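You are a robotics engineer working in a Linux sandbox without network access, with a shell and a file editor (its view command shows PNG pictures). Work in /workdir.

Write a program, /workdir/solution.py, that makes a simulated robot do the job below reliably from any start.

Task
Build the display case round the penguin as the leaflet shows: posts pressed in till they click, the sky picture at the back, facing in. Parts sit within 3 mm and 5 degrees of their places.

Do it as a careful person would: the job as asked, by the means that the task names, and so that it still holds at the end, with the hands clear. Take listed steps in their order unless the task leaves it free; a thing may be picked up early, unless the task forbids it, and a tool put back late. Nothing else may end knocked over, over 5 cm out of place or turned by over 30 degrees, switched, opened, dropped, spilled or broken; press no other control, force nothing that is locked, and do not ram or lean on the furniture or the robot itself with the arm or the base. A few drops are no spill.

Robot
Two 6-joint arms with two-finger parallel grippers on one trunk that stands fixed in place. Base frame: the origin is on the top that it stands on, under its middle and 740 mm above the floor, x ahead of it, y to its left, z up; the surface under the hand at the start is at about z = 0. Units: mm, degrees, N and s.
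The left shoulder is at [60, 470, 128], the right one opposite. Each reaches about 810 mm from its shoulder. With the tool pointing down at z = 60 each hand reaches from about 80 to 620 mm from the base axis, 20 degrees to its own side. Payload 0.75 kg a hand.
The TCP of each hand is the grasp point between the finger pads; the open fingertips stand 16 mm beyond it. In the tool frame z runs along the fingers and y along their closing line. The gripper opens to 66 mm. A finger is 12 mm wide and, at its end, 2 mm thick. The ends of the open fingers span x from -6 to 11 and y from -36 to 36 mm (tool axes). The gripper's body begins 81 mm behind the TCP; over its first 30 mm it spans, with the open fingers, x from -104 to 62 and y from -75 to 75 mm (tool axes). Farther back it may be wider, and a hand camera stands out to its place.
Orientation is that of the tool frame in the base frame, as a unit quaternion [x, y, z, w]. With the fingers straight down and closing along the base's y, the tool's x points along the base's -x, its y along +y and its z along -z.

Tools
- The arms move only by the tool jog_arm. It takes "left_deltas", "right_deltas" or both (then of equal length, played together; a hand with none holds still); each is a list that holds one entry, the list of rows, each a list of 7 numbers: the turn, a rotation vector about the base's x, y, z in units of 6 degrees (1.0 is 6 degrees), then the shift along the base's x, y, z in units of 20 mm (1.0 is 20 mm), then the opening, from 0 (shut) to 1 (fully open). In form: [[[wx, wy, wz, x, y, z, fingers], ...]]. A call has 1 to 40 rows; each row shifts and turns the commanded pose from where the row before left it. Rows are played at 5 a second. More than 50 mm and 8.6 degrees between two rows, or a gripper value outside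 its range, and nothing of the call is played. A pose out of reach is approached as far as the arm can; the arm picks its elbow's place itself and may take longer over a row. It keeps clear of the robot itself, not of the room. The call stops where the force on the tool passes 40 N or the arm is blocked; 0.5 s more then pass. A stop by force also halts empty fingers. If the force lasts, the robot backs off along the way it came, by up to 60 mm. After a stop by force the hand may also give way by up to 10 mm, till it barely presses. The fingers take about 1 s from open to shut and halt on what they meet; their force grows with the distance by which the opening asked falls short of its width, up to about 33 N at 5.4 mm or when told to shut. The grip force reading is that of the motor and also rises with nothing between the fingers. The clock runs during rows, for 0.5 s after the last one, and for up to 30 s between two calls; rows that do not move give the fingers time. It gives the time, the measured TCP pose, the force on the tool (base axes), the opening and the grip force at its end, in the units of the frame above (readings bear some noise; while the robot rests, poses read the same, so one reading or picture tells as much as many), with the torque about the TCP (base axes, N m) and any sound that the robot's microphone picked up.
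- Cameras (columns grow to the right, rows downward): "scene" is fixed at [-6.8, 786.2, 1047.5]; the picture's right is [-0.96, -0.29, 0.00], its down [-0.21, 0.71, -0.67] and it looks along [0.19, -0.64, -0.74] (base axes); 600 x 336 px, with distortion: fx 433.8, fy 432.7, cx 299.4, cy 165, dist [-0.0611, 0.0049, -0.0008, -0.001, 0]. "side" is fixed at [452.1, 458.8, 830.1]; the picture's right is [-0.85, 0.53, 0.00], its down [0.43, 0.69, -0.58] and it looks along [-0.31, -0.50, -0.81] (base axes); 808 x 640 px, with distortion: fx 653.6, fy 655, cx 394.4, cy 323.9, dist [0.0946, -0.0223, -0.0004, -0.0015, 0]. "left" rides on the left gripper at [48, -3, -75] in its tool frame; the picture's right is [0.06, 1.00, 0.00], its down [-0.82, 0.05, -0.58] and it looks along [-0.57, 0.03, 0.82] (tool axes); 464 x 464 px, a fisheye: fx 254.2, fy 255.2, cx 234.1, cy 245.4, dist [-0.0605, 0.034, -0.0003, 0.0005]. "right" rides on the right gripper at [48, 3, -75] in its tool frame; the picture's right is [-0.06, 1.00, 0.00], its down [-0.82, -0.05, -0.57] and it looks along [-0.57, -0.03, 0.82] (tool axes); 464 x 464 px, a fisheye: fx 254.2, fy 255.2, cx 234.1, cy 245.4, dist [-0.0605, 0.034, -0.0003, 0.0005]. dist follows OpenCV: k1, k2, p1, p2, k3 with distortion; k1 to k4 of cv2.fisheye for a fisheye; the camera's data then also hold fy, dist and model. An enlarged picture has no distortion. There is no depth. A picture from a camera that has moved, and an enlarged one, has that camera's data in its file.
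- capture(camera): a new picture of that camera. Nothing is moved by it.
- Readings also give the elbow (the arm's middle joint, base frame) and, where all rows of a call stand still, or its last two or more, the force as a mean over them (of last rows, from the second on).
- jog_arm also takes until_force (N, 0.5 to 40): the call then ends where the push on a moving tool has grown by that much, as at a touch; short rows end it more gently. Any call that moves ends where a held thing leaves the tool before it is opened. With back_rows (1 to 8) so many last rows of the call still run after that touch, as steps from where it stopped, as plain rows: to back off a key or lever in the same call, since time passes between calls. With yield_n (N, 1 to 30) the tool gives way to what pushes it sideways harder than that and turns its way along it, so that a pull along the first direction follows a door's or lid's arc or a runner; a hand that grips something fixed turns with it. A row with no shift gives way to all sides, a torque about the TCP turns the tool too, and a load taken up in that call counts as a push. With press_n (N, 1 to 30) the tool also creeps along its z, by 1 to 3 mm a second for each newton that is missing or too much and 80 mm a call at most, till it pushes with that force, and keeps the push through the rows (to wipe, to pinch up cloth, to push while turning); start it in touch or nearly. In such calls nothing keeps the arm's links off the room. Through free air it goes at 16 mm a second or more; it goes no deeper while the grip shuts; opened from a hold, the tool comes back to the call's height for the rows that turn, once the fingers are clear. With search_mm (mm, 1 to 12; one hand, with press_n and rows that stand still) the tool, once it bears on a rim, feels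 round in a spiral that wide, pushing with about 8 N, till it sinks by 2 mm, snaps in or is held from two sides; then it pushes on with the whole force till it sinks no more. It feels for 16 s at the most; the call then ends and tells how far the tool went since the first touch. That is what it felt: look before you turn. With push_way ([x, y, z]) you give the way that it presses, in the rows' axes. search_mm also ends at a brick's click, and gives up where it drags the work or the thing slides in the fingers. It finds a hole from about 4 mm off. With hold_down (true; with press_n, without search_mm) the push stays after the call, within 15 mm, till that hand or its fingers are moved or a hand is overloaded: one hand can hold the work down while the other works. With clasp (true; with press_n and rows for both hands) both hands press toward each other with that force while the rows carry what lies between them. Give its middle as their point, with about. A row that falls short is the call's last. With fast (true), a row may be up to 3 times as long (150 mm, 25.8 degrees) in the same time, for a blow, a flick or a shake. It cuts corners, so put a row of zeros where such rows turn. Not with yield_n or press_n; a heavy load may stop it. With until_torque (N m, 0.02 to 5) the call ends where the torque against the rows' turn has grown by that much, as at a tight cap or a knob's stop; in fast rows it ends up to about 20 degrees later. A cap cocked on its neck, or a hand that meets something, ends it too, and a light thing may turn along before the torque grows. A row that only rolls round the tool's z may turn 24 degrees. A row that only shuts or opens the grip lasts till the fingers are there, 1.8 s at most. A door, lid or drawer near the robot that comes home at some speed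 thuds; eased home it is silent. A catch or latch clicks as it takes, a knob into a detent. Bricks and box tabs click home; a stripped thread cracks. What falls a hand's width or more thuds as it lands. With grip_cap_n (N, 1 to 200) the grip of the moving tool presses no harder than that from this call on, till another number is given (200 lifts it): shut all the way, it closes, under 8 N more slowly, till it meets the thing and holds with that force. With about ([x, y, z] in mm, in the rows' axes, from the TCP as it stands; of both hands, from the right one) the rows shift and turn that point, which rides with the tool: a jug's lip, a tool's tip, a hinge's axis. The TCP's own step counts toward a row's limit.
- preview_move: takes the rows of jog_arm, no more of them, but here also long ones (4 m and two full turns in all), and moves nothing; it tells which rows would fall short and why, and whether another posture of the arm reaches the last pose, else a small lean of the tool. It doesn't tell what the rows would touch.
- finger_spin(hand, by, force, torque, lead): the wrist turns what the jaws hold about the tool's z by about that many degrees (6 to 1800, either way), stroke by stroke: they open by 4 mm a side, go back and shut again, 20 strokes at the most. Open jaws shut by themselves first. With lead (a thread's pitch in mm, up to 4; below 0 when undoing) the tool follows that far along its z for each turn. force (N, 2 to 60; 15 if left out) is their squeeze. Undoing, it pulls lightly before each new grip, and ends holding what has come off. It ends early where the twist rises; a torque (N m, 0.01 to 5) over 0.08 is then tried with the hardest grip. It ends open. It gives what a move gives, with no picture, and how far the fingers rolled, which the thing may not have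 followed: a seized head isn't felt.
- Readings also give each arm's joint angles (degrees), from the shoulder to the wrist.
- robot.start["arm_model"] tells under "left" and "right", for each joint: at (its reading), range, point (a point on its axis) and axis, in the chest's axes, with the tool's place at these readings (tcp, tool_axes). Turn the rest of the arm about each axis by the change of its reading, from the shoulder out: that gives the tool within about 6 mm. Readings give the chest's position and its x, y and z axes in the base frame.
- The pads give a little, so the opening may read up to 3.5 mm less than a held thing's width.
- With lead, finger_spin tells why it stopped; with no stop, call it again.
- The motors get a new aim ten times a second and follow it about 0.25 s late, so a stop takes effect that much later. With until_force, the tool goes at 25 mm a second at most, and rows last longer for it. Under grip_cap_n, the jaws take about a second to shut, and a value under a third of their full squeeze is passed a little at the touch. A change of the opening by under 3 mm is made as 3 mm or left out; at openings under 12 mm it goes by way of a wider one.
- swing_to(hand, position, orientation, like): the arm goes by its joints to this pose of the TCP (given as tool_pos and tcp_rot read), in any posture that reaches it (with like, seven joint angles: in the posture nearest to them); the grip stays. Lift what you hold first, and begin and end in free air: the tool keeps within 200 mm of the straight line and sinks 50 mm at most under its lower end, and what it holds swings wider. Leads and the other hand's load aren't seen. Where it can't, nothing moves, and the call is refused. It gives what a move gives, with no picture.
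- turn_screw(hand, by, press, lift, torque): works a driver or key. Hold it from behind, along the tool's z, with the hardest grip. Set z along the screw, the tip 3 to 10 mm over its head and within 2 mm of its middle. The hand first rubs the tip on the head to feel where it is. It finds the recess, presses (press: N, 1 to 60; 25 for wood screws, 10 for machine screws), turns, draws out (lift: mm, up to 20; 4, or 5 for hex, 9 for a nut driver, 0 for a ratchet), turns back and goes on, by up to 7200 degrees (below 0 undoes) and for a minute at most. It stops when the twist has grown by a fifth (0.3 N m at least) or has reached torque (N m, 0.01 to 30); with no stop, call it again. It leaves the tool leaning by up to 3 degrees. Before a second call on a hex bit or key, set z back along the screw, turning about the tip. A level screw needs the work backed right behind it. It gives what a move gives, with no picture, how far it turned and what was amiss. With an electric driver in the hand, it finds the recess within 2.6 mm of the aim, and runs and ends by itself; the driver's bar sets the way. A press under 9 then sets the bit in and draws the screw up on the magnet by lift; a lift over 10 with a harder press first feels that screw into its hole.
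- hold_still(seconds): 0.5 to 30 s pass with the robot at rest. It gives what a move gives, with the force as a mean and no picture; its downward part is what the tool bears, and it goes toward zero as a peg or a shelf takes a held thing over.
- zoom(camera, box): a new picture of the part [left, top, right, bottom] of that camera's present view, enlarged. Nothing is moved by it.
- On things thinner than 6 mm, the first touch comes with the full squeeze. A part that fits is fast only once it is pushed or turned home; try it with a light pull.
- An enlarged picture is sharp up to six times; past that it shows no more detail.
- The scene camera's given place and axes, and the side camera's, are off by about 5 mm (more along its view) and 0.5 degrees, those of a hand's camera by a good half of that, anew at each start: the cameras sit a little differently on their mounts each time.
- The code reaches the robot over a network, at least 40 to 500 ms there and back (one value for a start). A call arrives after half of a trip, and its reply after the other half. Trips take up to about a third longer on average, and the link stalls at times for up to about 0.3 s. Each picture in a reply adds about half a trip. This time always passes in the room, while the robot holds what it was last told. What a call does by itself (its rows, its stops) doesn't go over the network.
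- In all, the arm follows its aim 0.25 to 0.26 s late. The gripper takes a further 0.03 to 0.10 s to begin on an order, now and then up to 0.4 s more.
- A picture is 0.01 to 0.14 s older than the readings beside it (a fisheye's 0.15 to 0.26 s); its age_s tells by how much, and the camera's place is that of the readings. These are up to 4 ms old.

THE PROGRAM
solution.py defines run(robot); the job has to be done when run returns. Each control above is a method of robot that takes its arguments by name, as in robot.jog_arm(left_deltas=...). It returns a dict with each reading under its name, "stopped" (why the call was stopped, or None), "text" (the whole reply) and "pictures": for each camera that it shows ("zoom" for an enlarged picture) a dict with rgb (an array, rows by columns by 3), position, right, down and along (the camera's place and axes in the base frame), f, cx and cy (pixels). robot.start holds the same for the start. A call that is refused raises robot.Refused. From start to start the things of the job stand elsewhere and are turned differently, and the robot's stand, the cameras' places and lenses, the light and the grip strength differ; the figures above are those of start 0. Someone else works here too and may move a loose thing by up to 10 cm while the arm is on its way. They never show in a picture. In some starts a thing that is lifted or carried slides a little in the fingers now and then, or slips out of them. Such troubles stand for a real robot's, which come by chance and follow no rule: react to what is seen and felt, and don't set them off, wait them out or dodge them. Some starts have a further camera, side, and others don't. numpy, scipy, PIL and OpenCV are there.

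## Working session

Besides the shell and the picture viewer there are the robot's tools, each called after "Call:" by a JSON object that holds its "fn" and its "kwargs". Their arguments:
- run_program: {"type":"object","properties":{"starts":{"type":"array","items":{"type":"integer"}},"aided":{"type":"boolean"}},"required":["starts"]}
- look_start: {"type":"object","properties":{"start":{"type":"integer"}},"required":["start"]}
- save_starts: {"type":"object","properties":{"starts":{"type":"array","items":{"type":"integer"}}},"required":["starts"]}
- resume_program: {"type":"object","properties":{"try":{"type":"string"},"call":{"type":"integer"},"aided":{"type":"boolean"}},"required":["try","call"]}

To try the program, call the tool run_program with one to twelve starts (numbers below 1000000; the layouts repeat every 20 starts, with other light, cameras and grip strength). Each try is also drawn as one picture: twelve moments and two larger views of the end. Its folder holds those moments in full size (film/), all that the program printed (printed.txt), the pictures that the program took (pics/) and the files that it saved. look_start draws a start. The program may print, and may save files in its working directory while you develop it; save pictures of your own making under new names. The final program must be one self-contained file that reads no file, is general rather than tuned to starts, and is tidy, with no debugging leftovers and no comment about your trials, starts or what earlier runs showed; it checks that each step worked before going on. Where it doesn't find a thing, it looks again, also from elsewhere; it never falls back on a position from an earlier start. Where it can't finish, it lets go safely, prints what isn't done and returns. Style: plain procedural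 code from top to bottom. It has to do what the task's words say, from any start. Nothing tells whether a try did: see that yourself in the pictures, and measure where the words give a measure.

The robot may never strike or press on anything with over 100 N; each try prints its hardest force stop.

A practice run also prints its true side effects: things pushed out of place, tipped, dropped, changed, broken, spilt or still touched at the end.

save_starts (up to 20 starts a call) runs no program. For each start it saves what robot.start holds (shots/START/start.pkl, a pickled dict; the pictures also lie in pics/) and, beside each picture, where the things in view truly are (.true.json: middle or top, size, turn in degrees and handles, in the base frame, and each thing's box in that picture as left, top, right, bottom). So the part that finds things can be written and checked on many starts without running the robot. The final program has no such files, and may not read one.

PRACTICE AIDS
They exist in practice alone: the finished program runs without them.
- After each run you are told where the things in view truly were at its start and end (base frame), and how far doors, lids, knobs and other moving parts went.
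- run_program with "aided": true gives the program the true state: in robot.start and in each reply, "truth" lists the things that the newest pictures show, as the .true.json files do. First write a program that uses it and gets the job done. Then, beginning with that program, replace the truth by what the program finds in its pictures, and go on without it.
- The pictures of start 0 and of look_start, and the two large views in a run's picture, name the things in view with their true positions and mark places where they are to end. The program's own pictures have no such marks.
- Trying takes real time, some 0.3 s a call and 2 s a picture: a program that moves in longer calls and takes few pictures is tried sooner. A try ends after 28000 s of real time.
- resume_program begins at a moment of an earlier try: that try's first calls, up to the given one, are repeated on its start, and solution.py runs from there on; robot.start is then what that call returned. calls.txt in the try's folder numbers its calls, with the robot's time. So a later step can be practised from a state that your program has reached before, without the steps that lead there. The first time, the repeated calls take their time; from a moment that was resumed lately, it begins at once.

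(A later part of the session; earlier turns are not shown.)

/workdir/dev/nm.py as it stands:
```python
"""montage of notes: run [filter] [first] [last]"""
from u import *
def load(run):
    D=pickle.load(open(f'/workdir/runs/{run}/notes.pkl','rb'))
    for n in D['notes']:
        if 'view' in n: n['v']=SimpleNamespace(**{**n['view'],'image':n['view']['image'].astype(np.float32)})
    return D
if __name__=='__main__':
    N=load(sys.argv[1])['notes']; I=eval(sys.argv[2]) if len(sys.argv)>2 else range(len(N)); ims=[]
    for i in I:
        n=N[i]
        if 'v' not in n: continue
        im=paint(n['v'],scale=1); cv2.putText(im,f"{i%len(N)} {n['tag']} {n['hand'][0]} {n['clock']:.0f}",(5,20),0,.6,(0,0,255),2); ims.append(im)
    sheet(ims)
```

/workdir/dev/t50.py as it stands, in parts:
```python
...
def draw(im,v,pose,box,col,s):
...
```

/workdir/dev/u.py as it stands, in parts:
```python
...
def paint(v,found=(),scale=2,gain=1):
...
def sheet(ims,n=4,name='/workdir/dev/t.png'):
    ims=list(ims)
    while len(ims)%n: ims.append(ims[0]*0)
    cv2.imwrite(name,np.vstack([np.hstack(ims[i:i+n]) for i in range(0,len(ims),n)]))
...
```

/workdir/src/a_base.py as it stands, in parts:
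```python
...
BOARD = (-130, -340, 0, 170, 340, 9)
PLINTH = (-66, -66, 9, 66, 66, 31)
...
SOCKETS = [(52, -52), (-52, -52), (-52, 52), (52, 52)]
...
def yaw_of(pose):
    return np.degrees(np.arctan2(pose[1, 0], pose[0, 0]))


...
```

Call:
{"fn": "run_program", "kwargs": {"starts": [202,203,204,205,206,210,211,213,214,215,216,217]}}

```text
start 202: the program ran to its end; ended at 757 s after 698 calls; force stops 0; side effects: none; picture: runs/028_start202/film.png
truly, at the start (base frame, mm): sky pane middle [370.0, -215.0, 68.0], turned -90.0 degrees; clear pane middle [310.0, -215.0, 68.0], turned -90.0 degrees; clear pane middle [250.0, -215.0, 68.0], turned -90.0 degrees; clear pane middle [190.0, -215.0, 68.0], turned -90.0 degrees; case lid middle [248.0, 233.0, 22.0], turned 88.0 degrees; grooved corner post middle [355.0, 290.0, 75.0], turned -90.0 degrees; grooved corner post middle [355.0, 235.0, 75.0], turned -90.0 degrees; grooved corner post middle [355.0, 180.0, 75.0], turned -90.0 degrees; grooved corner post middle [355.0, 125.0, 75.0], turned -90.0 degrees; penguin plinth middle [275.0, 0.0, 54.0], turned -90.0 degrees; blue work board middle [295.0, 0.0, 16.0], turned -90.0 degrees; display case leaflet middle [574.0, -40.0, 133.0], turned -87.0 degrees; clay doughnut middle [240.0, 580.0, 9.0], turned 90.0 degrees
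truly, at the end (base frame, mm): sky pane middle [327.0, 3.0, 86.0], turned -89.0 degrees; clear pane middle [276.0, -50.0, 86.0], turned -179.0 degrees; clear pane middle [224.0, 2.0, 86.0], turned -89.0 degrees; clear pane middle [275.0, 54.0, 86.0], turned 1.0 degrees; case lid middle [276.0, 2.0, 154.0], turned 91.0 degrees; grooved corner post middle [328.0, -49.0, 83.0], turned -88.0 degrees; grooved corner post middle [224.0, -50.0, 83.0], turned -88.0 degrees; grooved corner post middle [223.0, 54.0, 83.0], turned -89.0 degrees; grooved corner post middle [327.0, 55.0, 83.0], turned -89.0 degrees; penguin plinth middle [276.0, 2.0, 54.0], turned -89.0 degrees; blue work board middle [295.0, 0.0, 16.0], turned -90.0 degrees; display case leaflet middle [574.0, -40.0, 133.0], turned -87.0 degrees; clay doughnut middle [240.0, 580.0, 9.0], turned 90.0 degrees
The display case is built.

start 203: the program ran to its end; ended at 498 s after 416 calls; force stops 0; side effects: none; picture: runs/028_start203/film.png
truly, at the start (base frame, mm): sky pane middle [370.0, -215.0, 68.0], turned -90.0 degrees; clear pane middle [310.0, -215.0, 68.0], turned -90.0 degrees; clear pane middle [250.0, -215.0, 68.0], turned -90.0 degrees; clear pane middle [190.0, -215.0, 68.0], turned -90.0 degrees; case lid middle [152.0, 248.0, 22.0], turned 99.0 degrees; grooved corner post middle [355.0, 290.0, 75.0], turned -90.0 degrees; grooved corner post middle [355.0, 235.0, 75.0], turned -90.0 degrees; grooved corner post middle [355.0, 180.0, 75.0], turned -90.0 degrees; grooved corner post middle [355.0, 125.0, 75.0], turned -90.0 degrees; penguin plinth middle [275.0, 0.0, 54.0], turned -90.0 degrees; blue work board middle [295.0, 0.0, 16.0], turned -90.0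 degrees; display case leaflet middle [580.0, 15.0, 133.0], turned -87.0 degrees; clay doughnut middle [240.0, 580.0, 9.0], turned 90.0 degrees
truly, at the end (base frame, mm): sky pane middle [326.0, 1.0, 86.0], turned -91.0 degrees; clear pane middle [310.0, -215.0, 68.0], turned -90.0 degrees; clear pane middle [250.0, -215.0, 68.0], turned -90.0 degrees; clear pane middle [190.0, -215.0, 68.0], turned -90.0 degrees; case lid middle [152.0, 248.0, 22.0], turned 100.0 degrees; grooved corner post middle [325.0, -51.0, 83.0], turned -90.0 degrees; grooved corner post middle [221.0, -50.0, 83.0], turned -90.0 degrees; grooved corner post middle [222.0, 54.0, 83.0], turned -90.0 degrees; grooved corner post middle [326.0, 53.0, 83.0], turned -90.0 degrees; penguin plinth middle [274.0, 2.0, 54.0], turned -91.0 degrees; blue work board middle [295.0, 0.0, 16.0], turned -90.0 degrees; display case leaflet middle [580.0, 15.0, 133.0], turned -87.0 degrees; clay doughnut middle [240.0, 580.0, 9.0], turned 90.0 degrees
Stopped, since the left hand's camera does not see the board. Not done: left pane, right pane, front pane, lid.

start 204: the program ran to its end; ended at 922 s after 696 calls; force stops 0; side effects: none; picture: runs/028_start204/film.png
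truly, at the start (base frame, mm): sky pane middle [370.0, -215.0, 68.0], turned -90.0 degrees; clear pane middle [310.0, -215.0, 68.0], turned -90.0 degrees; clear pane middle [250.0, -215.0, 68.0], turned -90.0 degrees; clear pane middle [190.0, -215.0, 68.0], turned -90.0 degrees; case lid middle [247.0, 302.0, 22.0], turned 169.0 degrees; grooved corner post middle [355.0, 290.0, 75.0], turned -90.0 degrees; grooved corner post middle [355.0, 235.0, 75.0], turned -90.0 degrees; grooved corner post middle [355.0, 180.0, 75.0], turned -90.0 degrees; grooved corner post middle [355.0, 125.0, 75.0], turned -90.0 degrees; penguin plinth middle [275.0, 0.0, 54.0], turned -90.0 degrees; blue work board middle [295.0, 0.0, 16.0], turned -90.0 degrees; display case leaflet middle [582.0, 33.0, 133.0], turned -90.0 degrees
truly, at the end (base frame, mm): sky pane middle [326.0, 3.0, 86.0], turned -90.0 degrees; clear pane middle [274.0, -50.0, 86.0], turned -180.0 degrees; clear pane middle [222.0, 2.0, 86.0], turned -90.0 degrees; clear pane middle [274.0, 54.0, 86.0], turned 0.0 degrees; case lid middle [275.0, 2.0, 154.0], turned -180.0 degrees; grooved corner post middle [326.0, -49.0, 83.0], turned -90.0 degrees; grooved corner post middle [222.0, -50.0, 83.0], turned -89.0 degrees; grooved corner post middle [222.0, 54.0, 83.0], turned -90.0 degrees; grooved corner post middle [326.0, 55.0, 83.0], turned -90.0 degrees; penguin plinth middle [274.0, 2.0, 54.0], turned -90.0 degrees; blue work board middle [295.0, 0.0, 16.0], turned -90.0 degrees; display case leaflet middle [582.0, 33.0, 133.0], turned -90.0 degrees; clay doughnut middle [240.0, 580.0, 9.0], turned 90.0 degrees
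truly, parts that move: pink mailer right inner wall turns from 90 (shut) to 0 (open) degrees: 0 at the start, 0 to 0 on the way, 0 at the end; pink mailer right wall top turns from 90 (shut) to 0 (open) degrees: 0 at the start, 0 to 0 on the way, 0 at the end; pink mailer right back ear turns from 90 (shut) to 0 (open) degrees: 0 at the start, 0 to 0 on the way, 0 at the end
The display case is built.

start 205: the program ran to its end; ended at 12 s after 7 calls; force stops 0; side effects: none; picture: runs/028_start205/film.png
truly, at the start (base frame, mm): sky pane middle [420.0, -165.0, 68.0], turned -90.0 degrees; clear pane middle [360.0, -165.0, 68.0], turned -90.0 degrees; clear pane middle [300.0, -165.0, 68.0], turned -90.0 degrees; clear pane middle [240.0, -165.0, 68.0], turned -90.0 degrees; case lid middle [221.0, 277.0, 22.0], turned -37.0 degrees; grooved corner post middle [405.0, 340.0, 75.0], turned -90.0 degrees; grooved corner post middle [405.0, 285.0, 75.0], turned -90.0 degrees; grooved corner post middle [405.0, 230.0, 75.0], turned -90.0 degrees; grooved corner post middle [405.0, 175.0, 75.0], turned -90.0 degrees; penguin plinth middle [325.0, 50.0, 54.0], turned -90.0 degrees; blue work board middle [345.0, 50.0, 16.0], turned -90.0 degrees; display case leaflet middle [621.0, -9.0, 133.0], turned -93.0 degrees
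truly, at the end (base frame, mm): sky pane middle [420.0, -165.0, 68.0], turned -90.0 degrees; clear pane middle [360.0, -165.0, 68.0], turned -90.0 degrees; clear pane middle [300.0, -165.0, 68.0], turned -90.0 degrees; clear pane middle [240.0, -165.0, 68.0], turned -90.0 degrees; case lid middle [221.0, 277.0, 22.0], turned -37.0 degrees; grooved corner post middle [405.0, 340.0, 75.0], turned -90.0 degrees; grooved corner post middle [405.0, 285.0, 75.0], turned -90.0 degrees; grooved corner post middle [405.0, 230.0, 75.0], turned -90.0 degrees; grooved corner post middle [405.0, 175.0, 75.0], turned -90.0 degrees; penguin plinth middle [325.0, 50.0, 54.0], turned -90.0 degrees; blue work board middle [345.0, 50.0, 16.0], turned -90.0 degrees; display case leaflet middle [621.0, -9.0, 133.0], turned -93.0 degrees; clay doughnut middle [290.0, 630.0, 9.0], turned 90.0 degrees
Stopped, since a place is out of the right hand's reach. Not done: back right post, front right post, front left post, back left post, sky pane, left pane, right pane, front pane, lid.

start 206: the program ran to its end; ended at 829 s after 705 calls; force stops 0; side effects: none; picture: runs/028_start206/film.png
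truly, at the start (base frame, mm): sky pane middle [370.0, -215.0, 68.0], turned -90.0 degrees; clear pane middle [310.0, -215.0, 68.0], turned -90.0 degrees; clear pane middle [250.0, -215.0, 68.0], turned -90.0 degrees; clear pane middle [190.0, -215.0, 68.0], turned -90.0 degrees; case lid middle [147.0, 248.0, 22.0], turned -118.0 degrees; grooved corner post middle [355.0, 290.0, 75.0], turned -90.0 degrees; grooved corner post middle [355.0, 235.0, 75.0], turned -90.0 degrees; grooved corner post middle [355.0, 180.0, 75.0], turned -90.0 degrees; grooved corner post middle [355.0, 125.0, 75.0], turned -90.0 degrees; penguin plinth middle [275.0, 0.0, 54.0], turned -90.0 degrees; blue work board middle [295.0, 0.0, 16.0], turned -90.0 degrees; display case leaflet middle [564.0, 65.0, 133.0], turned -90.0 degrees
truly, at the end (base frame, mm): sky pane middle [326.0, 1.0, 86.0], turned -90.0 degrees; clear pane middle [275.0, -51.0, 86.0], turned -180.0 degrees; clear pane middle [223.0, 2.0, 86.0], turned -90.0 degrees; clear pane middle [275.0, 53.0, 86.0], turned 0.0 degrees; case lid middle [274.0, 1.0, 154.0], turned -90.0 degrees; grooved corner post middle [327.0, -51.0, 83.0], turned -90.0 degrees; grooved corner post middle [223.0, -51.0, 83.0], turned -89.0 degrees; grooved corner post middle [222.0, 53.0, 83.0], turned -90.0 degrees; grooved corner post middle [326.0, 53.0, 83.0], turned -90.0 degrees; penguin plinth middle [274.0, 1.0, 54.0], turned -90.0 degrees; blue work board middle [295.0, 0.0, 16.0], turned -90.0 degrees; display case leaflet middle [564.0, 65.0, 133.0], turned -90.0 degrees; clay doughnut middle [240.0, 580.0, 9.0], turned 90.0 degrees
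truly, parts that move: pink mailer right inner wall turns from 90 (shut) to 0 (open) degrees: 0 at the start, 0 to 0 on the way, 0 at the end
The display case is built.

start 210: the program ran to its end; ended at 806 s after 791 calls; force stops 0; side effects: none; picture: runs/028_start210/film.png
truly, at the start (base frame, mm): sky pane middle [420.0, -165.0, 68.0], turned -90.0 degrees; clear pane middle [360.0, -165.0, 68.0], turned -90.0 degrees; clear pane middle [300.0, -165.0, 68.0], turned -90.0 degrees; clear pane middle [240.0, -165.0, 68.0], turned -90.0 degrees; case lid middle [237.0, 310.0, 22.0], turned 174.0 degrees; grooved corner post middle [405.0, 340.0, 75.0], turned -90.0 degrees; grooved corner post middle [405.0, 285.0, 75.0], turned -90.0 degrees; grooved corner post middle [405.0, 230.0, 75.0], turned -90.0 degrees; grooved corner post middle [405.0, 175.0, 75.0], turned -90.0 degrees; penguin plinth middle [325.0, 50.0, 54.0], turned -90.0 degrees; blue work board middle [345.0, 50.0, 16.0], turned -90.0 degrees; display case leaflet middle [612.0, 50.0, 133.0], turned -89.0 degrees
truly, at the end (base frame, mm): sky pane middle [375.0, 52.0, 86.0], turned -91.0 degrees; clear pane middle [322.0, 0.0, 86.0], turned 179.0 degrees; clear pane middle [271.0, 53.0, 86.0], turned -91.0 degrees; clear pane middle [324.0, 104.0, 86.0], turned -1.0 degrees; case lid middle [324.0, 52.0, 154.0], turned 179.0 degrees; grooved corner post middle [374.0, 0.0, 83.0], turned -91.0 degrees; grooved corner post middle [270.0, 1.0, 83.0], turned -91.0 degrees; grooved corner post middle [272.0, 105.0, 83.0], turned -91.0 degrees; grooved corner post middle [376.0, 104.0, 83.0], turned -91.0 degrees; penguin plinth middle [323.0, 52.0, 54.0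], turned -91.0 degrees; blue work board middle [345.0, 50.0, 16.0], turned -90.0 degrees; display case leaflet middle [612.0, 50.0, 133.0], turned -89.0 degrees; clay doughnut middle [290.0, 630.0, 9.0], turned 90.0 degrees
truly, parts that move: pink mailer right inner wall turns from 90 (shut) to 0 (open) degrees: 0 at the start, 0 to 0 on the way, 0 at the end
The display case is built.

start 211: the program ran to its end; ended at 669 s after 626 calls; force stops 0; side effects: none; picture: runs/028_start211/film.png
truly, at the start (base frame, mm): sky pane middle [420.0, -165.0, 68.0], turned -90.0 degrees; clear pane middle [360.0, -165.0, 68.0], turned -90.0 degrees; clear pane middle [300.0, -165.0, 68.0], turned -90.0 degrees; clear pane middle [240.0, -165.0, 68.0], turned -90.0 degrees; case lid middle [247.0, 271.0, 22.0], turned -17.0 degrees; grooved corner post middle [405.0, 340.0, 75.0], turned -90.0 degrees; grooved corner post middle [405.0, 285.0, 75.0], turned -90.0 degrees; grooved corner post middle [405.0, 230.0, 75.0], turned -90.0 degrees; grooved corner post middle [405.0, 175.0, 75.0], turned -90.0 degrees; penguin plinth middle [325.0, 50.0, 54.0], turned -90.0 degrees; blue work board middle [345.0, 50.0, 16.0], turned -90.0 degrees; display case leaflet middle [628.0, -31.0, 133.0], turned -94.0 degrees
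truly, at the end (base frame, mm): sky pane middle [420.0, -165.0, 68.0], turned -90.0 degrees; clear pane middle [360.0, -165.0, 68.0], turned -90.0 degrees; clear pane middle [300.0, -165.0, 68.0], turned -90.0 degrees; clear pane middle [240.0, -165.0, 68.0], turned -90.0 degrees; case lid middle [247.0, 271.0, 22.0], turned -17.0 degrees; grooved corner post middle [410.0, 408.0, 22.0], turned 90.0 degrees; grooved corner post middle [405.0, 285.0, 75.0], turned -90.0 degrees; grooved corner post middle [405.0, 230.0, 75.0], turned -90.0 degrees; grooved corner post middle [405.0, 175.0, 75.0], turned -90.0 degrees; penguin plinth middle [318.0, 67.0, 54.0], turned -86.0 degrees; blue work board middle [345.0, 50.0, 16.0], turned -90.0 degrees; display case leaflet middle [628.0, -31.0, 133.0], turned -94.0 degrees; clay doughnut middle [290.0, 630.0, 9.0], turned 90.0 degrees
Stopped, since a post does not go into its socket. Not done: back right post, front right post, front left post, back left post, sky pane, left pane, right pane, front pane, lid.

start 213: the program ran to its end; ended at 814 s after 694 calls; force stops 0; side effects: none; picture: runs/028_start213/film.png
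truly, at the start (base frame, mm): sky pane middle [370.0, -215.0, 68.0], turned -90.0 degrees; clear pane middle [310.0, -215.0, 68.0], turned -90.0 degrees; clear pane middle [250.0, -215.0, 68.0], turned -90.0 degrees; clear pane middle [190.0, -215.0, 68.0], turned -90.0 degrees; case lid middle [248.0, 181.0, 22.0], turned 91.0 degrees; grooved corner post middle [355.0, 290.0, 75.0], turned -90.0 degrees; grooved corner post middle [355.0, 235.0, 75.0], turned -90.0 degrees; grooved corner post middle [355.0, 180.0, 75.0], turned -90.0 degrees; grooved corner post middle [355.0, 125.0, 75.0], turned -90.0 degrees; penguin plinth middle [275.0, 0.0, 54.0], turned -90.0 degrees; blue work board middle [295.0, 0.0, 16.0], turned -90.0 degrees; display case leaflet middle [561.0, -12.0, 133.0], turned -90.0 degrees
truly, at the end (base frame, mm): sky pane middle [326.0, 1.0, 86.0], turned -90.0 degrees; clear pane middle [274.0, -50.0, 86.0], turned 180.0 degrees; clear pane middle [222.0, 2.0, 86.0], turned -90.0 degrees; clear pane middle [274.0, 54.0, 86.0], turned -1.0 degrees; case lid middle [275.0, 1.0, 154.0], turned 90.0 degrees; grooved corner post middle [326.0, -50.0, 83.0], turned -90.0 degrees; grooved corner post middle [222.0, -50.0, 83.0], turned -90.0 degrees; grooved corner post middle [222.0, 54.0, 83.0], turned -90.0 degrees; grooved corner post middle [326.0, 54.0, 83.0], turned -90.0 degrees; penguin plinth middle [274.0, 2.0, 54.0], turned -90.0 degrees; blue work board middle [295.0, 0.0, 16.0], turned -90.0 degrees; display case leaflet middle [561.0, -12.0, 133.0], turned -90.0 degrees; clay doughnut middle [240.0, 580.0, 9.0], turned 90.0 degrees
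The display case is built.

start 214: the program ran to its end; ended at 747 s after 709 calls; force stops 0; side effects: none; picture: runs/028_start214/film.png
truly, at the start (base frame, mm): sky pane middle [420.0, -165.0, 68.0], turned -90.0 degrees; clear pane middle [360.0, -165.0, 68.0], turned -90.0 degrees; clear pane middle [300.0, -165.0, 68.0], turned -90.0 degrees; clear pane middle [240.0, -165.0, 68.0], turned -90.0 degrees; case lid middle [239.0, 232.0, 22.0], turned 95.0 degrees; grooved corner post middle [405.0, 340.0, 75.0], turned -90.0 degrees; grooved corner post middle [405.0, 285.0, 75.0], turned -90.0 degrees; grooved corner post middle [405.0, 230.0, 75.0], turned -90.0 degrees; grooved corner post middle [405.0, 175.0, 75.0], turned -90.0 degrees; penguin plinth middle [325.0, 50.0, 54.0], turned -90.0 degrees; blue work board middle [345.0, 50.0, 16.0], turned -90.0 degrees; display case leaflet middle [637.0, 78.0, 133.0], turned -89.0 degrees
truly, at the end (base frame, mm): sky pane middle [374.0, 52.0, 86.0], turned -91.0 degrees; clear pane middle [322.0, 0.0, 86.0], turned 179.0 degrees; clear pane middle [271.0, 53.0, 86.0], turned -91.0 degrees; clear pane middle [324.0, 104.0, 86.0], turned -1.0 degrees; case lid middle [323.0, 52.0, 154.0], turned 89.0 degrees; grooved corner post middle [374.0, -1.0, 83.0], turned -90.0 degrees; grooved corner post middle [270.0, 1.0, 83.0], turned -90.0 degrees; grooved corner post middle [272.0, 105.0, 83.0], turned -91.0 degrees; grooved corner post middle [376.0, 103.0, 83.0], turned -91.0 degrees; penguin plinth middle [323.0, 52.0, 54.0], turned -91.0 degrees; blue work board middle [345.0, 50.0, 16.0], turned -90.0 degrees; display case leaflet middle [637.0, 78.0, 133.0],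 turned -89.0 degrees; clay doughnut middle [290.0, 630.0, 9.0], turned 90.0 degrees
The display case is built.

start 215: the program ran to its end; ended at 1170 s after 901 calls; force stops 0; side effects: none; picture: runs/028_start215/film.png
truly, at the start (base frame, mm): sky pane middle [370.0, -215.0, 68.0], turned -90.0 degrees; clear pane middle [310.0, -215.0, 68.0], turned -90.0 degrees; clear pane middle [250.0, -215.0, 68.0], turned -90.0 degrees; clear pane middle [190.0, -215.0, 68.0], turned -90.0 degrees; case lid middle [247.0, 255.0, 22.0], turned -10.0 degrees; grooved corner post middle [355.0, 290.0, 75.0], turned -90.0 degrees; grooved corner post middle [355.0, 235.0, 75.0], turned -90.0 degrees; grooved corner post middle [355.0, 180.0, 75.0], turned -90.0 degrees; grooved corner post middle [355.0, 125.0, 75.0], turned -90.0 degrees; penguin plinth middle [275.0, 0.0, 54.0], turned -90.0 degrees; blue work board middle [295.0, 0.0, 16.0], turned -90.0 degrees; display case leaflet middle [590.0, 2.0, 133.0], turned -89.0 degrees
truly, at the end (base frame, mm): sky pane middle [324.0, 5.0, 86.0], turned -92.0 degrees; clear pane middle [310.0, -215.0, 68.0], turned -90.0 degrees; clear pane middle [250.0, -215.0, 68.0], turned -90.0 degrees; clear pane middle [161.0, -207.0, 25.0], turned -84.0 degrees; case lid middle [247.0, 255.0, 22.0], turned -10.0 degrees; grooved corner post middle [322.0, -47.0, 83.0], turned -92.0 degrees; grooved corner post middle [218.0, -44.0, 83.0], turned -92.0 degrees; grooved corner post middle [222.0, 60.0, 83.0], turned -92.0 degrees; grooved corner post middle [326.0, 57.0, 83.0], turned -92.0 degrees; penguin plinth middle [272.0, 6.0, 54.0], turned -92.0 degrees; blue work board middle [295.0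, 0.0, 16.0], turned -90.0 degrees; display case leaflet middle [590.0, 2.0, 133.0], turned -89.0 degrees; clay doughnut middle [240.0, 580.0, 9.0], turned 90.0 degrees
Stopped, since the left hand's camera does not see the board. Not done: left pane, right pane, front pane, lid.

start 216: the program ran to its end; ended at 818 s after 706 calls; force stops 0; side effects: none; picture: runs/028_start216/film.png
truly, at the start (base frame, mm): sky pane middle [370.0, -215.0, 68.0], turned -90.0 degrees; clear pane middle [310.0, -215.0, 68.0], turned -90.0 degrees; clear pane middle [250.0, -215.0, 68.0], turned -90.0 degrees; clear pane middle [190.0, -215.0, 68.0], turned -90.0 degrees; case lid middle [148.0, 215.0, 22.0], turned -15.0 degrees; grooved corner post middle [355.0, 290.0, 75.0], turned -90.0 degrees; grooved corner post middle [355.0, 235.0, 75.0], turned -90.0 degrees; grooved corner post middle [355.0, 180.0, 75.0], turned -90.0 degrees; grooved corner post middle [355.0, 125.0, 75.0], turned -90.0 degrees; penguin plinth middle [275.0, 0.0, 54.0], turned -90.0 degrees; blue work board middle [295.0, 0.0, 16.0], turned -90.0 degrees; display case leaflet middle [582.0, -81.0, 133.0], turned -92.0 degrees; clay doughnut middle [240.0, 580.0, 9.0], turned 90.0 degrees
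truly, at the end (base frame, mm): sky pane middle [324.0, 2.0, 86.0], turned -91.0 degrees; clear pane middle [271.0, -49.0, 86.0], turned 179.0 degrees; clear pane middle [220.0, 4.0, 86.0], turned -91.0 degrees; clear pane middle [274.0, 55.0, 86.0], turned -2.0 degrees; case lid middle [273.0, 2.0, 154.0], turned -1.0 degrees; grooved corner post middle [324.0, -51.0, 83.0], turned -91.0 degrees; grooved corner post middle [220.0, -48.0, 83.0], turned -91.0 degrees; grooved corner post middle [222.0, 56.0, 83.0], turned -91.0 degrees; grooved corner post middle [326.0, 53.0, 83.0], turned -91.0 degrees; penguin plinth middle [273.0, 3.0, 54.0], turned -91.0 degrees; blue work board middle [295.0, 0.0, 16.0], turned -90.0 degrees; display case leaflet middle [582.0, -81.0, 133.0], turned -92.0 degrees; clay doughnut middle [240.0, 580.0, 9.0], turned 90.0 degrees
The display case is built.

start 217: the program ran to its end; ended at 1068 s after 1076 calls; force stops 0; side effects: none; picture: runs/028_start217/film.png
truly, at the start (base frame, mm): sky pane middle [420.0, -215.0, 68.0], turned -90.0 degrees; clear pane middle [360.0, -215.0, 68.0], turned -90.0 degrees; clear pane middle [300.0, -215.0, 68.0], turned -90.0 degrees; clear pane middle [240.0, -215.0, 68.0], turned -90.0 degrees; case lid middle [189.0, 229.0, 21.0], turned -105.0 degrees; grooved corner post middle [405.0, 290.0, 75.0], turned -90.0 degrees; grooved corner post middle [405.0, 235.0, 75.0], turned -90.0 degrees; grooved corner post middle [405.0, 180.0, 75.0], turned -90.0 degrees; grooved corner post middle [405.0, 125.0, 75.0], turned -90.0 degrees; penguin plinth middle [325.0, 0.0, 54.0], turned -90.0 degrees; blue work board middle [345.0, 0.0, 16.0], turned -90.0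 degrees; display case leaflet middle [618.0, -52.0, 133.0], turned -92.0 degrees
truly, at the end (base frame, mm): sky pane middle [420.0, -216.0, 68.0], turned -90.0 degrees; clear pane middle [360.0, -215.0, 68.0], turned -90.0 degrees; clear pane middle [300.0, -215.0, 68.0], turned -90.0 degrees; clear pane middle [240.0, -215.0, 68.0], turned -90.0 degrees; case lid middle [188.0, 229.0, 21.0], turned -104.0 degrees; grooved corner post middle [375.0, -54.0, 83.0], turned -92.0 degrees; grooved corner post middle [271.0, -49.0, 83.0], turned -92.0 degrees; grooved corner post middle [276.0, 55.0, 83.0], turned -92.0 degrees; grooved corner post middle [379.0, 50.0, 83.0], turned -92.0 degrees; penguin plinth middle [325.0, 0.0, 54.0], turned -93.0 degrees; blue work board middle [345.0, 0.0, 16.0], turned -90.0 degrees; display case leaflet middle [618.0, -52.0, 133.0], turned -92.0 degrees; clay doughnut middle [290.0, 580.0, 9.0], turned 90.0 degrees
Stopped, since a pane sticks in its grooves. Not done: sky pane, left pane, right pane, front pane, lid.
```

```bash
cd /workdir; dev/sm 028 | cut -c1-900
```

```text
202: P P P P | backr | leftl | rightr | frontr | LID <672  n156 peck>     [-0.08 0.03 -0.04 0.7 -0.61 -0.23]
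203: P P P P | backr | leftl <357  n84 LOST 0> <359  n85 LOST 108> <361  n86 LOST 108> <362  n87 RETRY the left hand's camera does not see the board> | leftl <373  n88 LOST 0> <375  n89 LOST 108> <377  n90 LOST 108> <378  n91 RETRY the left hand's camera does not see the board> | leftl <389  n92 LOST 0> <391  n93 LOST 108> <393  n94 LOST 108> <394  n95 RETRY the left hand's camera does not see the board> | leftl <405  n96 LOST 0> <407  n97 LOST 108> <409  n98 LOST 108> <410  n99 TROUBLE the left hand's camera does not see the board> 
204: P P P P | backr | leftl | rightr | frontr h0.146 | LID     [-0.08 -0. -0. 0.65 -0.67 -0.19]
205: <4  n1 TROUBLE a place is out of the right hand's reach> 
206: P P P P | backr | leftl | rightr | frontr | LID     [-0.03 -0.03 -0. -0.64 -0.59 -0.23]
210: P P <135  n33 NOT IN> P P | backr <357  n87 NOT IN> | leftl | rightr | frontr | LID <756  n178 peck> <762  n178 peck>     [-0.1 0.05 0.01 0.68 -0.65 -0.22]
211: P <67  n18 NOT IN> <99  n28 NOT IN> <130  n38 NOT IN> <162  n48 NOT IN> <162  n48 RETRY a post does not go into its socket> P <202  n62 NOT IN> <233  n72 NOT IN> <265  n82 NOT IN> <297  n92 NOT IN> <297  n92 RETRY a post does not go into its socket> P <338  n106 NOT IN> <371  n116 NOT IN> <403  n126 NOT IN> <435  n136 NOT IN> <435  n136 RETRY a post does not go into its socket> P <476  n150 NOT IN> <508  n160 NOT IN> <542  n170 NOT IN> <572  n180 NOT IN> <572  n180 TROUBLE a post does not go into its socket> <586  n182 peck> <593  n182 peck> <604  n182 peck> <612  n182 peck> <619  n182 peck> 
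213: P P P P | backr | leftl | rightr | frontr | LID     [-0.01 -0.02 -0.01 0.61 -0.65 -0.17]
214: P P P P | backr | leftl | rightr | frontr h0.13 | LID     [ 0.01 -0.07 -0.09 0.54 -0.47 -0.4 ]
215: P P P P | backr | leftl <389  n97 NOT IN> <406  n107 NOT IN> <437  n117 peck> <446  n117 peck> <456  n117 peck> <458  n117 NOT IN> <465  n122 NOT SEEN> <465  n122 RETRY a pane does not go into its grooves> | leftl <479  n129 NOT SEEN> <484  n134 NOT SEEN> <489  n139 NOT SEEN> <494  n144 NOT SEEN> <494  n144 RETRY a pane does not go into its grooves> | leftl <530  n156 peck> <537  n156 peck> <544  n156 peck> <546  n156 NOT IN> <579  n166 peck> <589  n166 peck> <606  n166 peck> <608  n166 NOT IN> <640  n176 peck> <648  n176 peck> <656  n176 peck> <658  n176 NOT IN> <688  n186 peck> <695  n186 peck> <704  n186 peck> <713  n186 peck> <721  n186 peck> <723  n186 NOT IN> <725  n186 RETRY a pane does not go into its grooves> | leftl <764  n198 peck> <772  n198 peck> <782  n198 peck> <784  n198 NOT IN> <788  n198 LOST 0> <790  n199 LOST 108> <792  n200 LOST 108> <793  n201 TROUBLE the left 
216: P P P P | backr | leftl | rightr | frontr | LID     [-0.09 0. -0.02 0.33 -0.59 -0.1 ]
217: P P P P | backr <319  n77 peck> <329  n77 peck> <342  n77 peck> <344  n77 NOT IN> <379  n87 peck> <389  n87 peck> <400  n87 peck> <402  n87 NOT IN> <432  n97 peck> <447  n97 peck> <464  n102 NOT IN> <482  n111 RETRY the posts are not to be seen> | backr <536  n128 NOT IN> <572  n138 peck> <582  n138 peck> <590  n138 peck> <592  n138 NOT IN> <624  n148 peck> <632  n148 peck> <644  n148 peck> <646  n148 NOT IN> <673  n158 peck> <686  n158 peck> <696  n158 peck> <698  n158 NOT IN> <700  n158 RETRY a pane does not go into its grooves> | backr <742  n170 peck> <754  n170 peck> <762  n170 peck> <764  n170 NOT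 IN> <796  n180 peck> <803  n180 peck> <813  n180 peck> <815  n180 NOT IN> <855  n190 peck> <862  n190 peck> <872  n190 peck> <874  n190 NOT IN> <913  n200 peck> <921  n200 peck> <929  n200 peck> <931  n200 NOT IN> <933  n200 RETRY a pane does not go into its grooves> | backr <976  n2
```

```bash
cd /workdir/dev; ./sv 028_start205; ./sv 028_start211 0 70 g | tail -42 | cut -c1-110; cat > t62.py <<'E'
from t50 import *
ims=[]
N=load('028_start205')['notes']
for n in N[:2]:
    v=n['v']; b=n['result']['pose']; im=paint(v,scale=1); draw(im,v,b,BOARD,(255,0,255),1); draw(im,v,b,PLINTH,(0,255,255),1); ims.append(im); print(b[:3,3],yaw_of(b),{k:x for k,x in n['result'].items() if k!='pose'})
N=load('028_start203')['notes']
for i in (85,87): ims.append(paint(N[i]['v'],scale=1))
N=load('028_start211')['notes']
I=[i for i,n in enumerate(N) if n['tag']=='post']
for i in I[1:4:2]:
    n=N[i]
    for k in (i-3,i-1):
        v=N[k]['v']; im=paint(v,scale=1); draw(im,v,n['result']['pose'],(-8,-8,0,8,8,124),(255,0,255),1); draw(im,v,n['case'],PLINTH,(0,255,255),1)
        for x,y in SOCKETS: draw(im,v,n['case'],(x-8.3,y-8.3,31,x+8.3,y+8.3,31),(0,255,255),1)
        ims.append(im)
sheet(ims)
E
python3 t62.py
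```

```text
 1 0 n-1 fingers 0.91
 3 0 n0 fingers 1.0
 4 0 n1 TROUBLE a place is out of the right hand's reach
 13 21 n3 POST [ 52. -52.]
 20 32 n5 l 0.0 0.2 -0.2 | -1.2 16.3 19.7 F 0.0 0.7 1.6 0.4
 21 33 n5 l -0.0 0.3 -0.3 | -1.0 12.8 14.6 F 0.2 0.8 1.2 0.2
 22 34 n5 l -0.0 0.3 -0.2 | -0.1 8.4 9.7 F 1.0 0.9 1.9 0
 23 36 n5 l -0.0 0.3 -0.2 | -0.3 4.8 5.7 F 0.4 0.3 1.8 0.4
 24 37 n5 l 0.1 0.2 -0.2 | 0.2 2.4 2.6 F 0.0 0.3 1.9 0
 25 38 n5 l -0.0 0.2 -0.4 | 0.2 0.8 0.8 F 1.0 1.2 2.2 0
 26 39 n5 l 0.1 0.4 -0.3 | 0.1 0.8 0.6 F -0.1 0.8 2.1 1.0
 27 40 n5 l 0.1 0.3 -0.4 | -0.1 -1.0 -0.5 F 0.3 0.2 1.5 0.2
 29 44 n5 taken l -0.2 0.2 -0.1 | 0.4 -1.5 -0.6 F 1.3 0.5 3.9 w 15.1 31.7
 34 51 n7 case [-0. -0. -0.09 0.36 0.38 0. ] e 59 0.98
 38 55 n10 case [-0. -0. 0.06 -0.05 0.02 0. ] e 53 0.88
 40 55 n12 case [ 0. -0. 0.08 0.01 0.08 -0. ] e 59 0.88
 40 55 n12 post [ 0.11 -0.29 -0.25 1.63 0.43 -14.66] e 93 0.95
 41 58 n13 l -0.0 -0.3 -0.7 | 1.0 0.3 5.3 F 0.7 0.7 1.4 0
 42 59 n13 l 0.2 -0.0 -0.4 | 0.6 -0.2 2.8 F -0.2 0.5 0.8 0
 43 60 n13 l 0.2 -0.0 -0.4 | -0.2 -0.3 1.0 F 0.8 -0.3 1.3 0
 44 61 n13 l 0.2 -0.2 -0.1 | -0.5 -0.3 -1.2 F 0.9 -1.7 1.1 0
 46 61 n15 case [-0. -0. -0.12 -0.01 -0.09 -0. ] e 50 0.83
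 48 61 n17 case [ 0. -0. 0.01 -0.03 0.05 -0. ] e 58 0.84
 48 61 n17 post [ 0.09 -0.32 -0.13 1.16 0.56 -8.87] e 84 0.86
 49 64 n18 l 0.4 -0.3 0.4 | -1.0 0.3 17.4 F 1.4 -1.4 1.8 0.9
 50 65 n18 l 0.4 -0.4 0.5 | -0.4 -0.0 15.5 F 0.4 -0.1 1.3 2.0
 51 66 n18 l 0.2 0.0 -0.3 | -2.7 -1.3 11.5 F 0.2 -0.3 1.3 1.0
 52 68 n18 l -0.1 -0.0 -0.3 | -2.1 -1.8 9.2 F 1.1 -0.7 2.2 1.6
 53 69 n18 l -0.1 -0.0 -0.3 | -2.0 -1.4 7.0 F 0.2 -1.5 1.2 2.4
 54 70 n18 l -0.3 0.1 -0.1 | -1.1 -1.3 6.0 F -0.2 1.4 3.8 4.4
 55 71 n18 l -0.5 0.3 0.3 | -0.8 -1.5 6.1 F -1.4 2.6 6.3 7.2
 56 72 n18 slide l -0.5 0.2 0.2 | 0.7 -2.6 6.0 F 2.7 -4.7 1.8 w 15.1
 57 73 n18 slide l -0.3 -0.1 -0.3 | 0.5 0.2 4.1 F 3.5 -4.7 -1.2 w 15.1
 58 74 n18 slide l -0.3 -0.1 -0.3 | 0.4 0.4 4.0 F 3.7 -7.0 0.5 w 15.1
 59 75 n18 slide l -0.4 -0.5 -0.4 | 0.3 0.8 3.4 F 4.8 -6.6 0.5 w 15.1
 60 76 n18 slide l -0.4 -0.3 -0.5 | -0.4 1.2 2.2 F 0.7 -2.5 2.4 w 15.1
 61 78 n18 slide l -0.4 -0.3 -0.3 | -0.4 1.2 1.1 F 0.2 -0.7 2.5 w 15.1
 62 79 n18 slide l -0.4 -0.3 -0.3 | -0.2 1.0 0.6 F -0.7 -0.1 2.4 w 15.1
 63 80 n18 slide l -0.4 -0.2 -0.2 | 0.1 0.9 -0.5 F -0.2 0.2 2.8 w 15.1
 64 81 n18 slide l -0.3 -0.2 0.1 | 0.3 1.0 -2.0 F 0.3 -1.0 2.6 w 15.1
 65 82 n18 slide l -0.3 -0.2 0.0 | 0.2 1.0 -2.2 F -0.5 -2.2 2.2 w 15.1
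 66 83 n18 slide l -0.3 -0.2 0.1 | 0.3 1.0 -2.8 F 0.0 -1.2 3.4 w 15.1
 67 84 n18 slide l -0.3 -0.2 0.0 | 0.3 0.9 -3.4 F 0.1 -0.2 4.3 w 15.1
 67 84 n18 NOT IN
 70 86 n20 case [-0. -0. 0.29 -0.46 0.87 -0. ] e 49 0.83
[42.84 54.75 -3.7 ] 1.2862278893205783 {'edges': np.int64(244), 'edge_share': np.float64(0.6853932584269663), 'lines': np.int64(987), 'line_share': np.float64(0.8218151540383014)}
[22.92 60.55  3.35] -0.6887041213020216 {'edges': np.int64(253), 'edge_share': np.float64(0.7737003058103975), 'lines': np.int64(1439), 'line_share': np.float64(0.8540059347181009)}
```

View /workdir/dev/t.png

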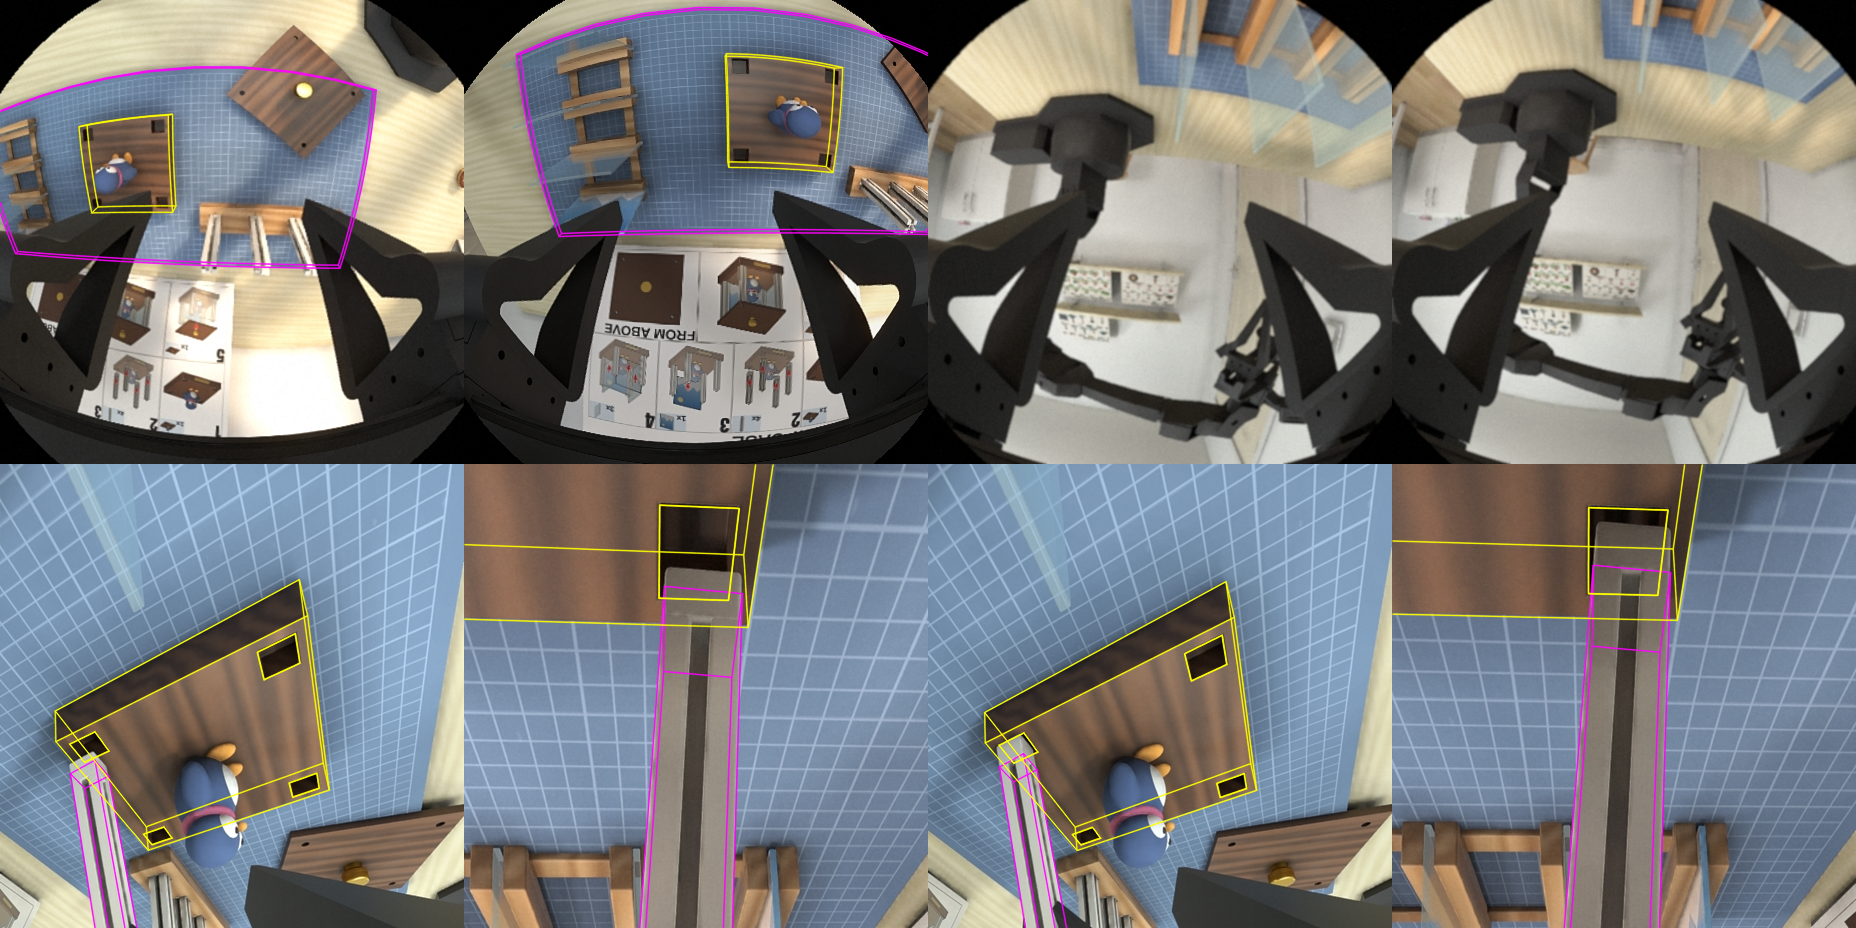

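```bash
cd /workdir/dev; grep -E " pane |PANE|corners|NOT|RETRY|taken" ../runs/028_start217/say.txt | sed 's/  */ /g' | sed -n 5,24p | cut -c1-120; echo; grep -E " pane |PANE|corners|NOT|RETRY|taken" ../runs/028_start215/say.txt | sed 's/  */ /g' | sed -n 5,32p | cut -c1-120; echo; grep -hE " (post|pane) " ../runs/028_start2*/say.txt >/dev/null; for r in ../runs/028* ../runs/027*; do echo -n "${r##*start}: "; grep -E " post " $r/say.txt | sed 's/.*\[//; s/\].*//' | awk '{printf "%.0f ", $6}' | cut -c1-60; done
```

```text
 266 294 n64 PANE back right [ 0. 0. 92.8]
 285 316 n66 taken r 0.0 -0.1 0.2 | 0.3 0.5 -2.3 F -1.5 -1.6 3.7 w 1.8 33.4
 295 325 n71 pane [ 0.02 -0.25 -0.15 -0.3 0.08 2.81] [np.int64(116), np.int64(115)] 0.97
 310 337 n76 pane [-0.04 0.03 -0.01 -0.36 0.02 0.01] [np.int64(128), np.int64(128)] 0.96
 344 372 n77 NOT IN
 351 376 n81 pane [ 0.07 -0.55 -0.07 1.12 -0.03 0.13] [np.int64(113), np.int64(112)] 0.95
 366 388 n86 pane [-0.06 0.06 0.04 -0.4 0.02 -0.41] [np.int64(130), np.int64(130)] 0.97
 402 426 n87 NOT IN
 409 429 n91 pane [ 0.02 -0.52 -0. 0.84 0. 0.3 ] [np.int64(117), np.int64(117)] 0.97
 420 438 n96 pane [ 0.04 0.06 -0.01 0.14 0.01 -0.42] [np.int64(129), np.int64(129)] 0.96
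 464 479 n101 pane [ 1.09 -0.92 0.68 1.57 1.57 -1.99] [np.int64(99), np.int64(93)] 0.89
 464 479 n102 corners [ 52.21 6.78 -20.08 -43.65 3.28 -16.24]
 464 479 n102 NOT IN
 471 484 n106 pane [-1.08 0.04 -0.61 -0.53 -1.51 2.13] [np.int64(119), np.int64(119)] 0.96
 482 492 n111 RETRY the posts are not to be seen
 488 502 n112 PANE back right [ 0. 0. 92.8]
 497 511 n117 pane [-0.06 0.01 -0.07 -0.24 0. -0.17] [np.int64(118), np.int64(118)] 0.96
 507 518 n122 pane [ 0.01 0.4 0.05 0.21 -0.1 -2.3 ] [np.int64(128), np.int64(129)] 0.97
 536 544 n127 pane [ 0.19 -2.62 0.2 2.05 0.52 0.35] [np.int64(87), np.int64(83)] 0.86
 536 544 n128 corners [ 51.35 4.1 -26.83 -44.6 2.18 -24.29]

 262 360 n64 PANE back right [ 0. 0. 90.1]
 281 388 n66 taken r -0.2 0.1 0.2 | -0.2 -1.0 -0.4 F -1.1 -1.1 2.7 w 2.0 28.8
 291 398 n71 pane [ 0.04 -0.21 -0.03 0.83 0.06 -0.23] [np.int64(116), np.int64(116)] 0.92
 305 413 n76 pane [ 0.03 -0.1 0.02 -0.07 0.09 0.26] [np.int64(128), np.int64(128)] 0.92
 324 435 n81 pane [ 0.24 0.03 0.08 0.1 0.3 -0.02] [np.int64(100), np.int64(100)] 0.9
 324 435 n82 corners [ 46.94 -0.32 -24.3 -48.86 -0.63 -18.05]
 346 465 n84 PANE left left [ 0. 0. 103.6]
 365 495 n86 taken l 0.1 0.0 -0.4 | -0.4 -1.5 -0.1 F -1.5 7.3 -0.1 w 2.0 28.5
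 377 514 n91 pane [ 0.33 0.16 -0.37 1.36 0.57 1.67] [np.int64(59), np.int64(80)] 0.7
 389 526 n96 pane [ 0.06 -0.19 0.11 -0.85 0.02 -0.82] [np.int64(82), np.int64(82)] 0.64
 389 526 n97 NOT IN
 396 533 n101 pane [ 0.3 0.14 -0.05 0.01 0.41 -0.54] [np.int64(73), np.int64(88)] 0.75
 406 543 n106 pane [ 0.17 0.43 1.87 -1.17 1.17 -0.98] [np.int64(69), np.int64(59)] 0.76
 406 543 n107 NOT IN
 413 551 n111 pane [-0.71 -0.48 0.43 0.15 -1.4 1.36] [np.int64(64), np.int64(64)] 0.77
 424 562 n116 pane [-1.08 0.98 1.07 -1.01 -1.12 -0.52] [np.int64(80), np.int64(80)] 0.86
 458 607 n117 NOT IN
 465 612 n121 pane [-0.21 3.18 0.24 -4.25 -0.61 1.81] [np.int64(51), np.int64(69)] 0.68
 465 612 n122 NOT SEEN
 465 612 n122 RETRY a pane does not go into its grooves
 470 624 n123 PANE left left [ 0. 0. 103.6]
 479 633 n128 pane [-0.21 3.5 0.53 -4.13 -0.1 1.54] [np.int64(61), np.int64(73)] 0.64
 479 633 n129 NOT SEEN
 484 637 n133 pane [ 0.53 1.16 0.39 -2.53 0.94 0.03] [np.int64(66), np.int64(65)] 0.57
 484 637 n134 NOT SEEN
 489 641 n138 pane [ 0.16 2.68 0.39 -4.14 0.28 1.65] [np.int64(59), np.int64(73)] 0.64
 489 641 n139 NOT SEEN
 494 645 n143 pane [ 0.47 2.85 0.3 -3.95 0.71 1.33] [np.int64(55), np.int64(73)] 0.64

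202: 1 1 1 1 0 -2 0 -0 
203: 1 1 1 0 1 1 2 2 
204: 0 -0 4 -11 1 1 -1 -1 
205: 206: 2 2 -0 -0 1 1 0 1 
210: 1 1 -0 -0 0 0 0 0 -1 -1 
211: -15 -9 -1 -1 -8 -3 -1 -2 0 -3 -3 5 -3 -3 -3 -3 -3 0 -4 -4 3 
213: 1 1 0 0 2 2 3 2 
214: 2 2 1 1 2 2 1 0 
215: 0 -0 1 1 1 1 -0 -0 
216: 1 1 1 1 2 2 -0 -0 
217: 1 1 2 2 6 6 1 1 
100: 0 0 0 0 0 0 0 0 
101: 0 0 0 0 0 0 0 0 
107: 0 0 0 0 0 0 0 0 
108: 0 0 0 0 0 0 0 0 
109: 0 0 0 0 0 0 0 0 
112: 0 0 0 0 0 0 0 0 
```

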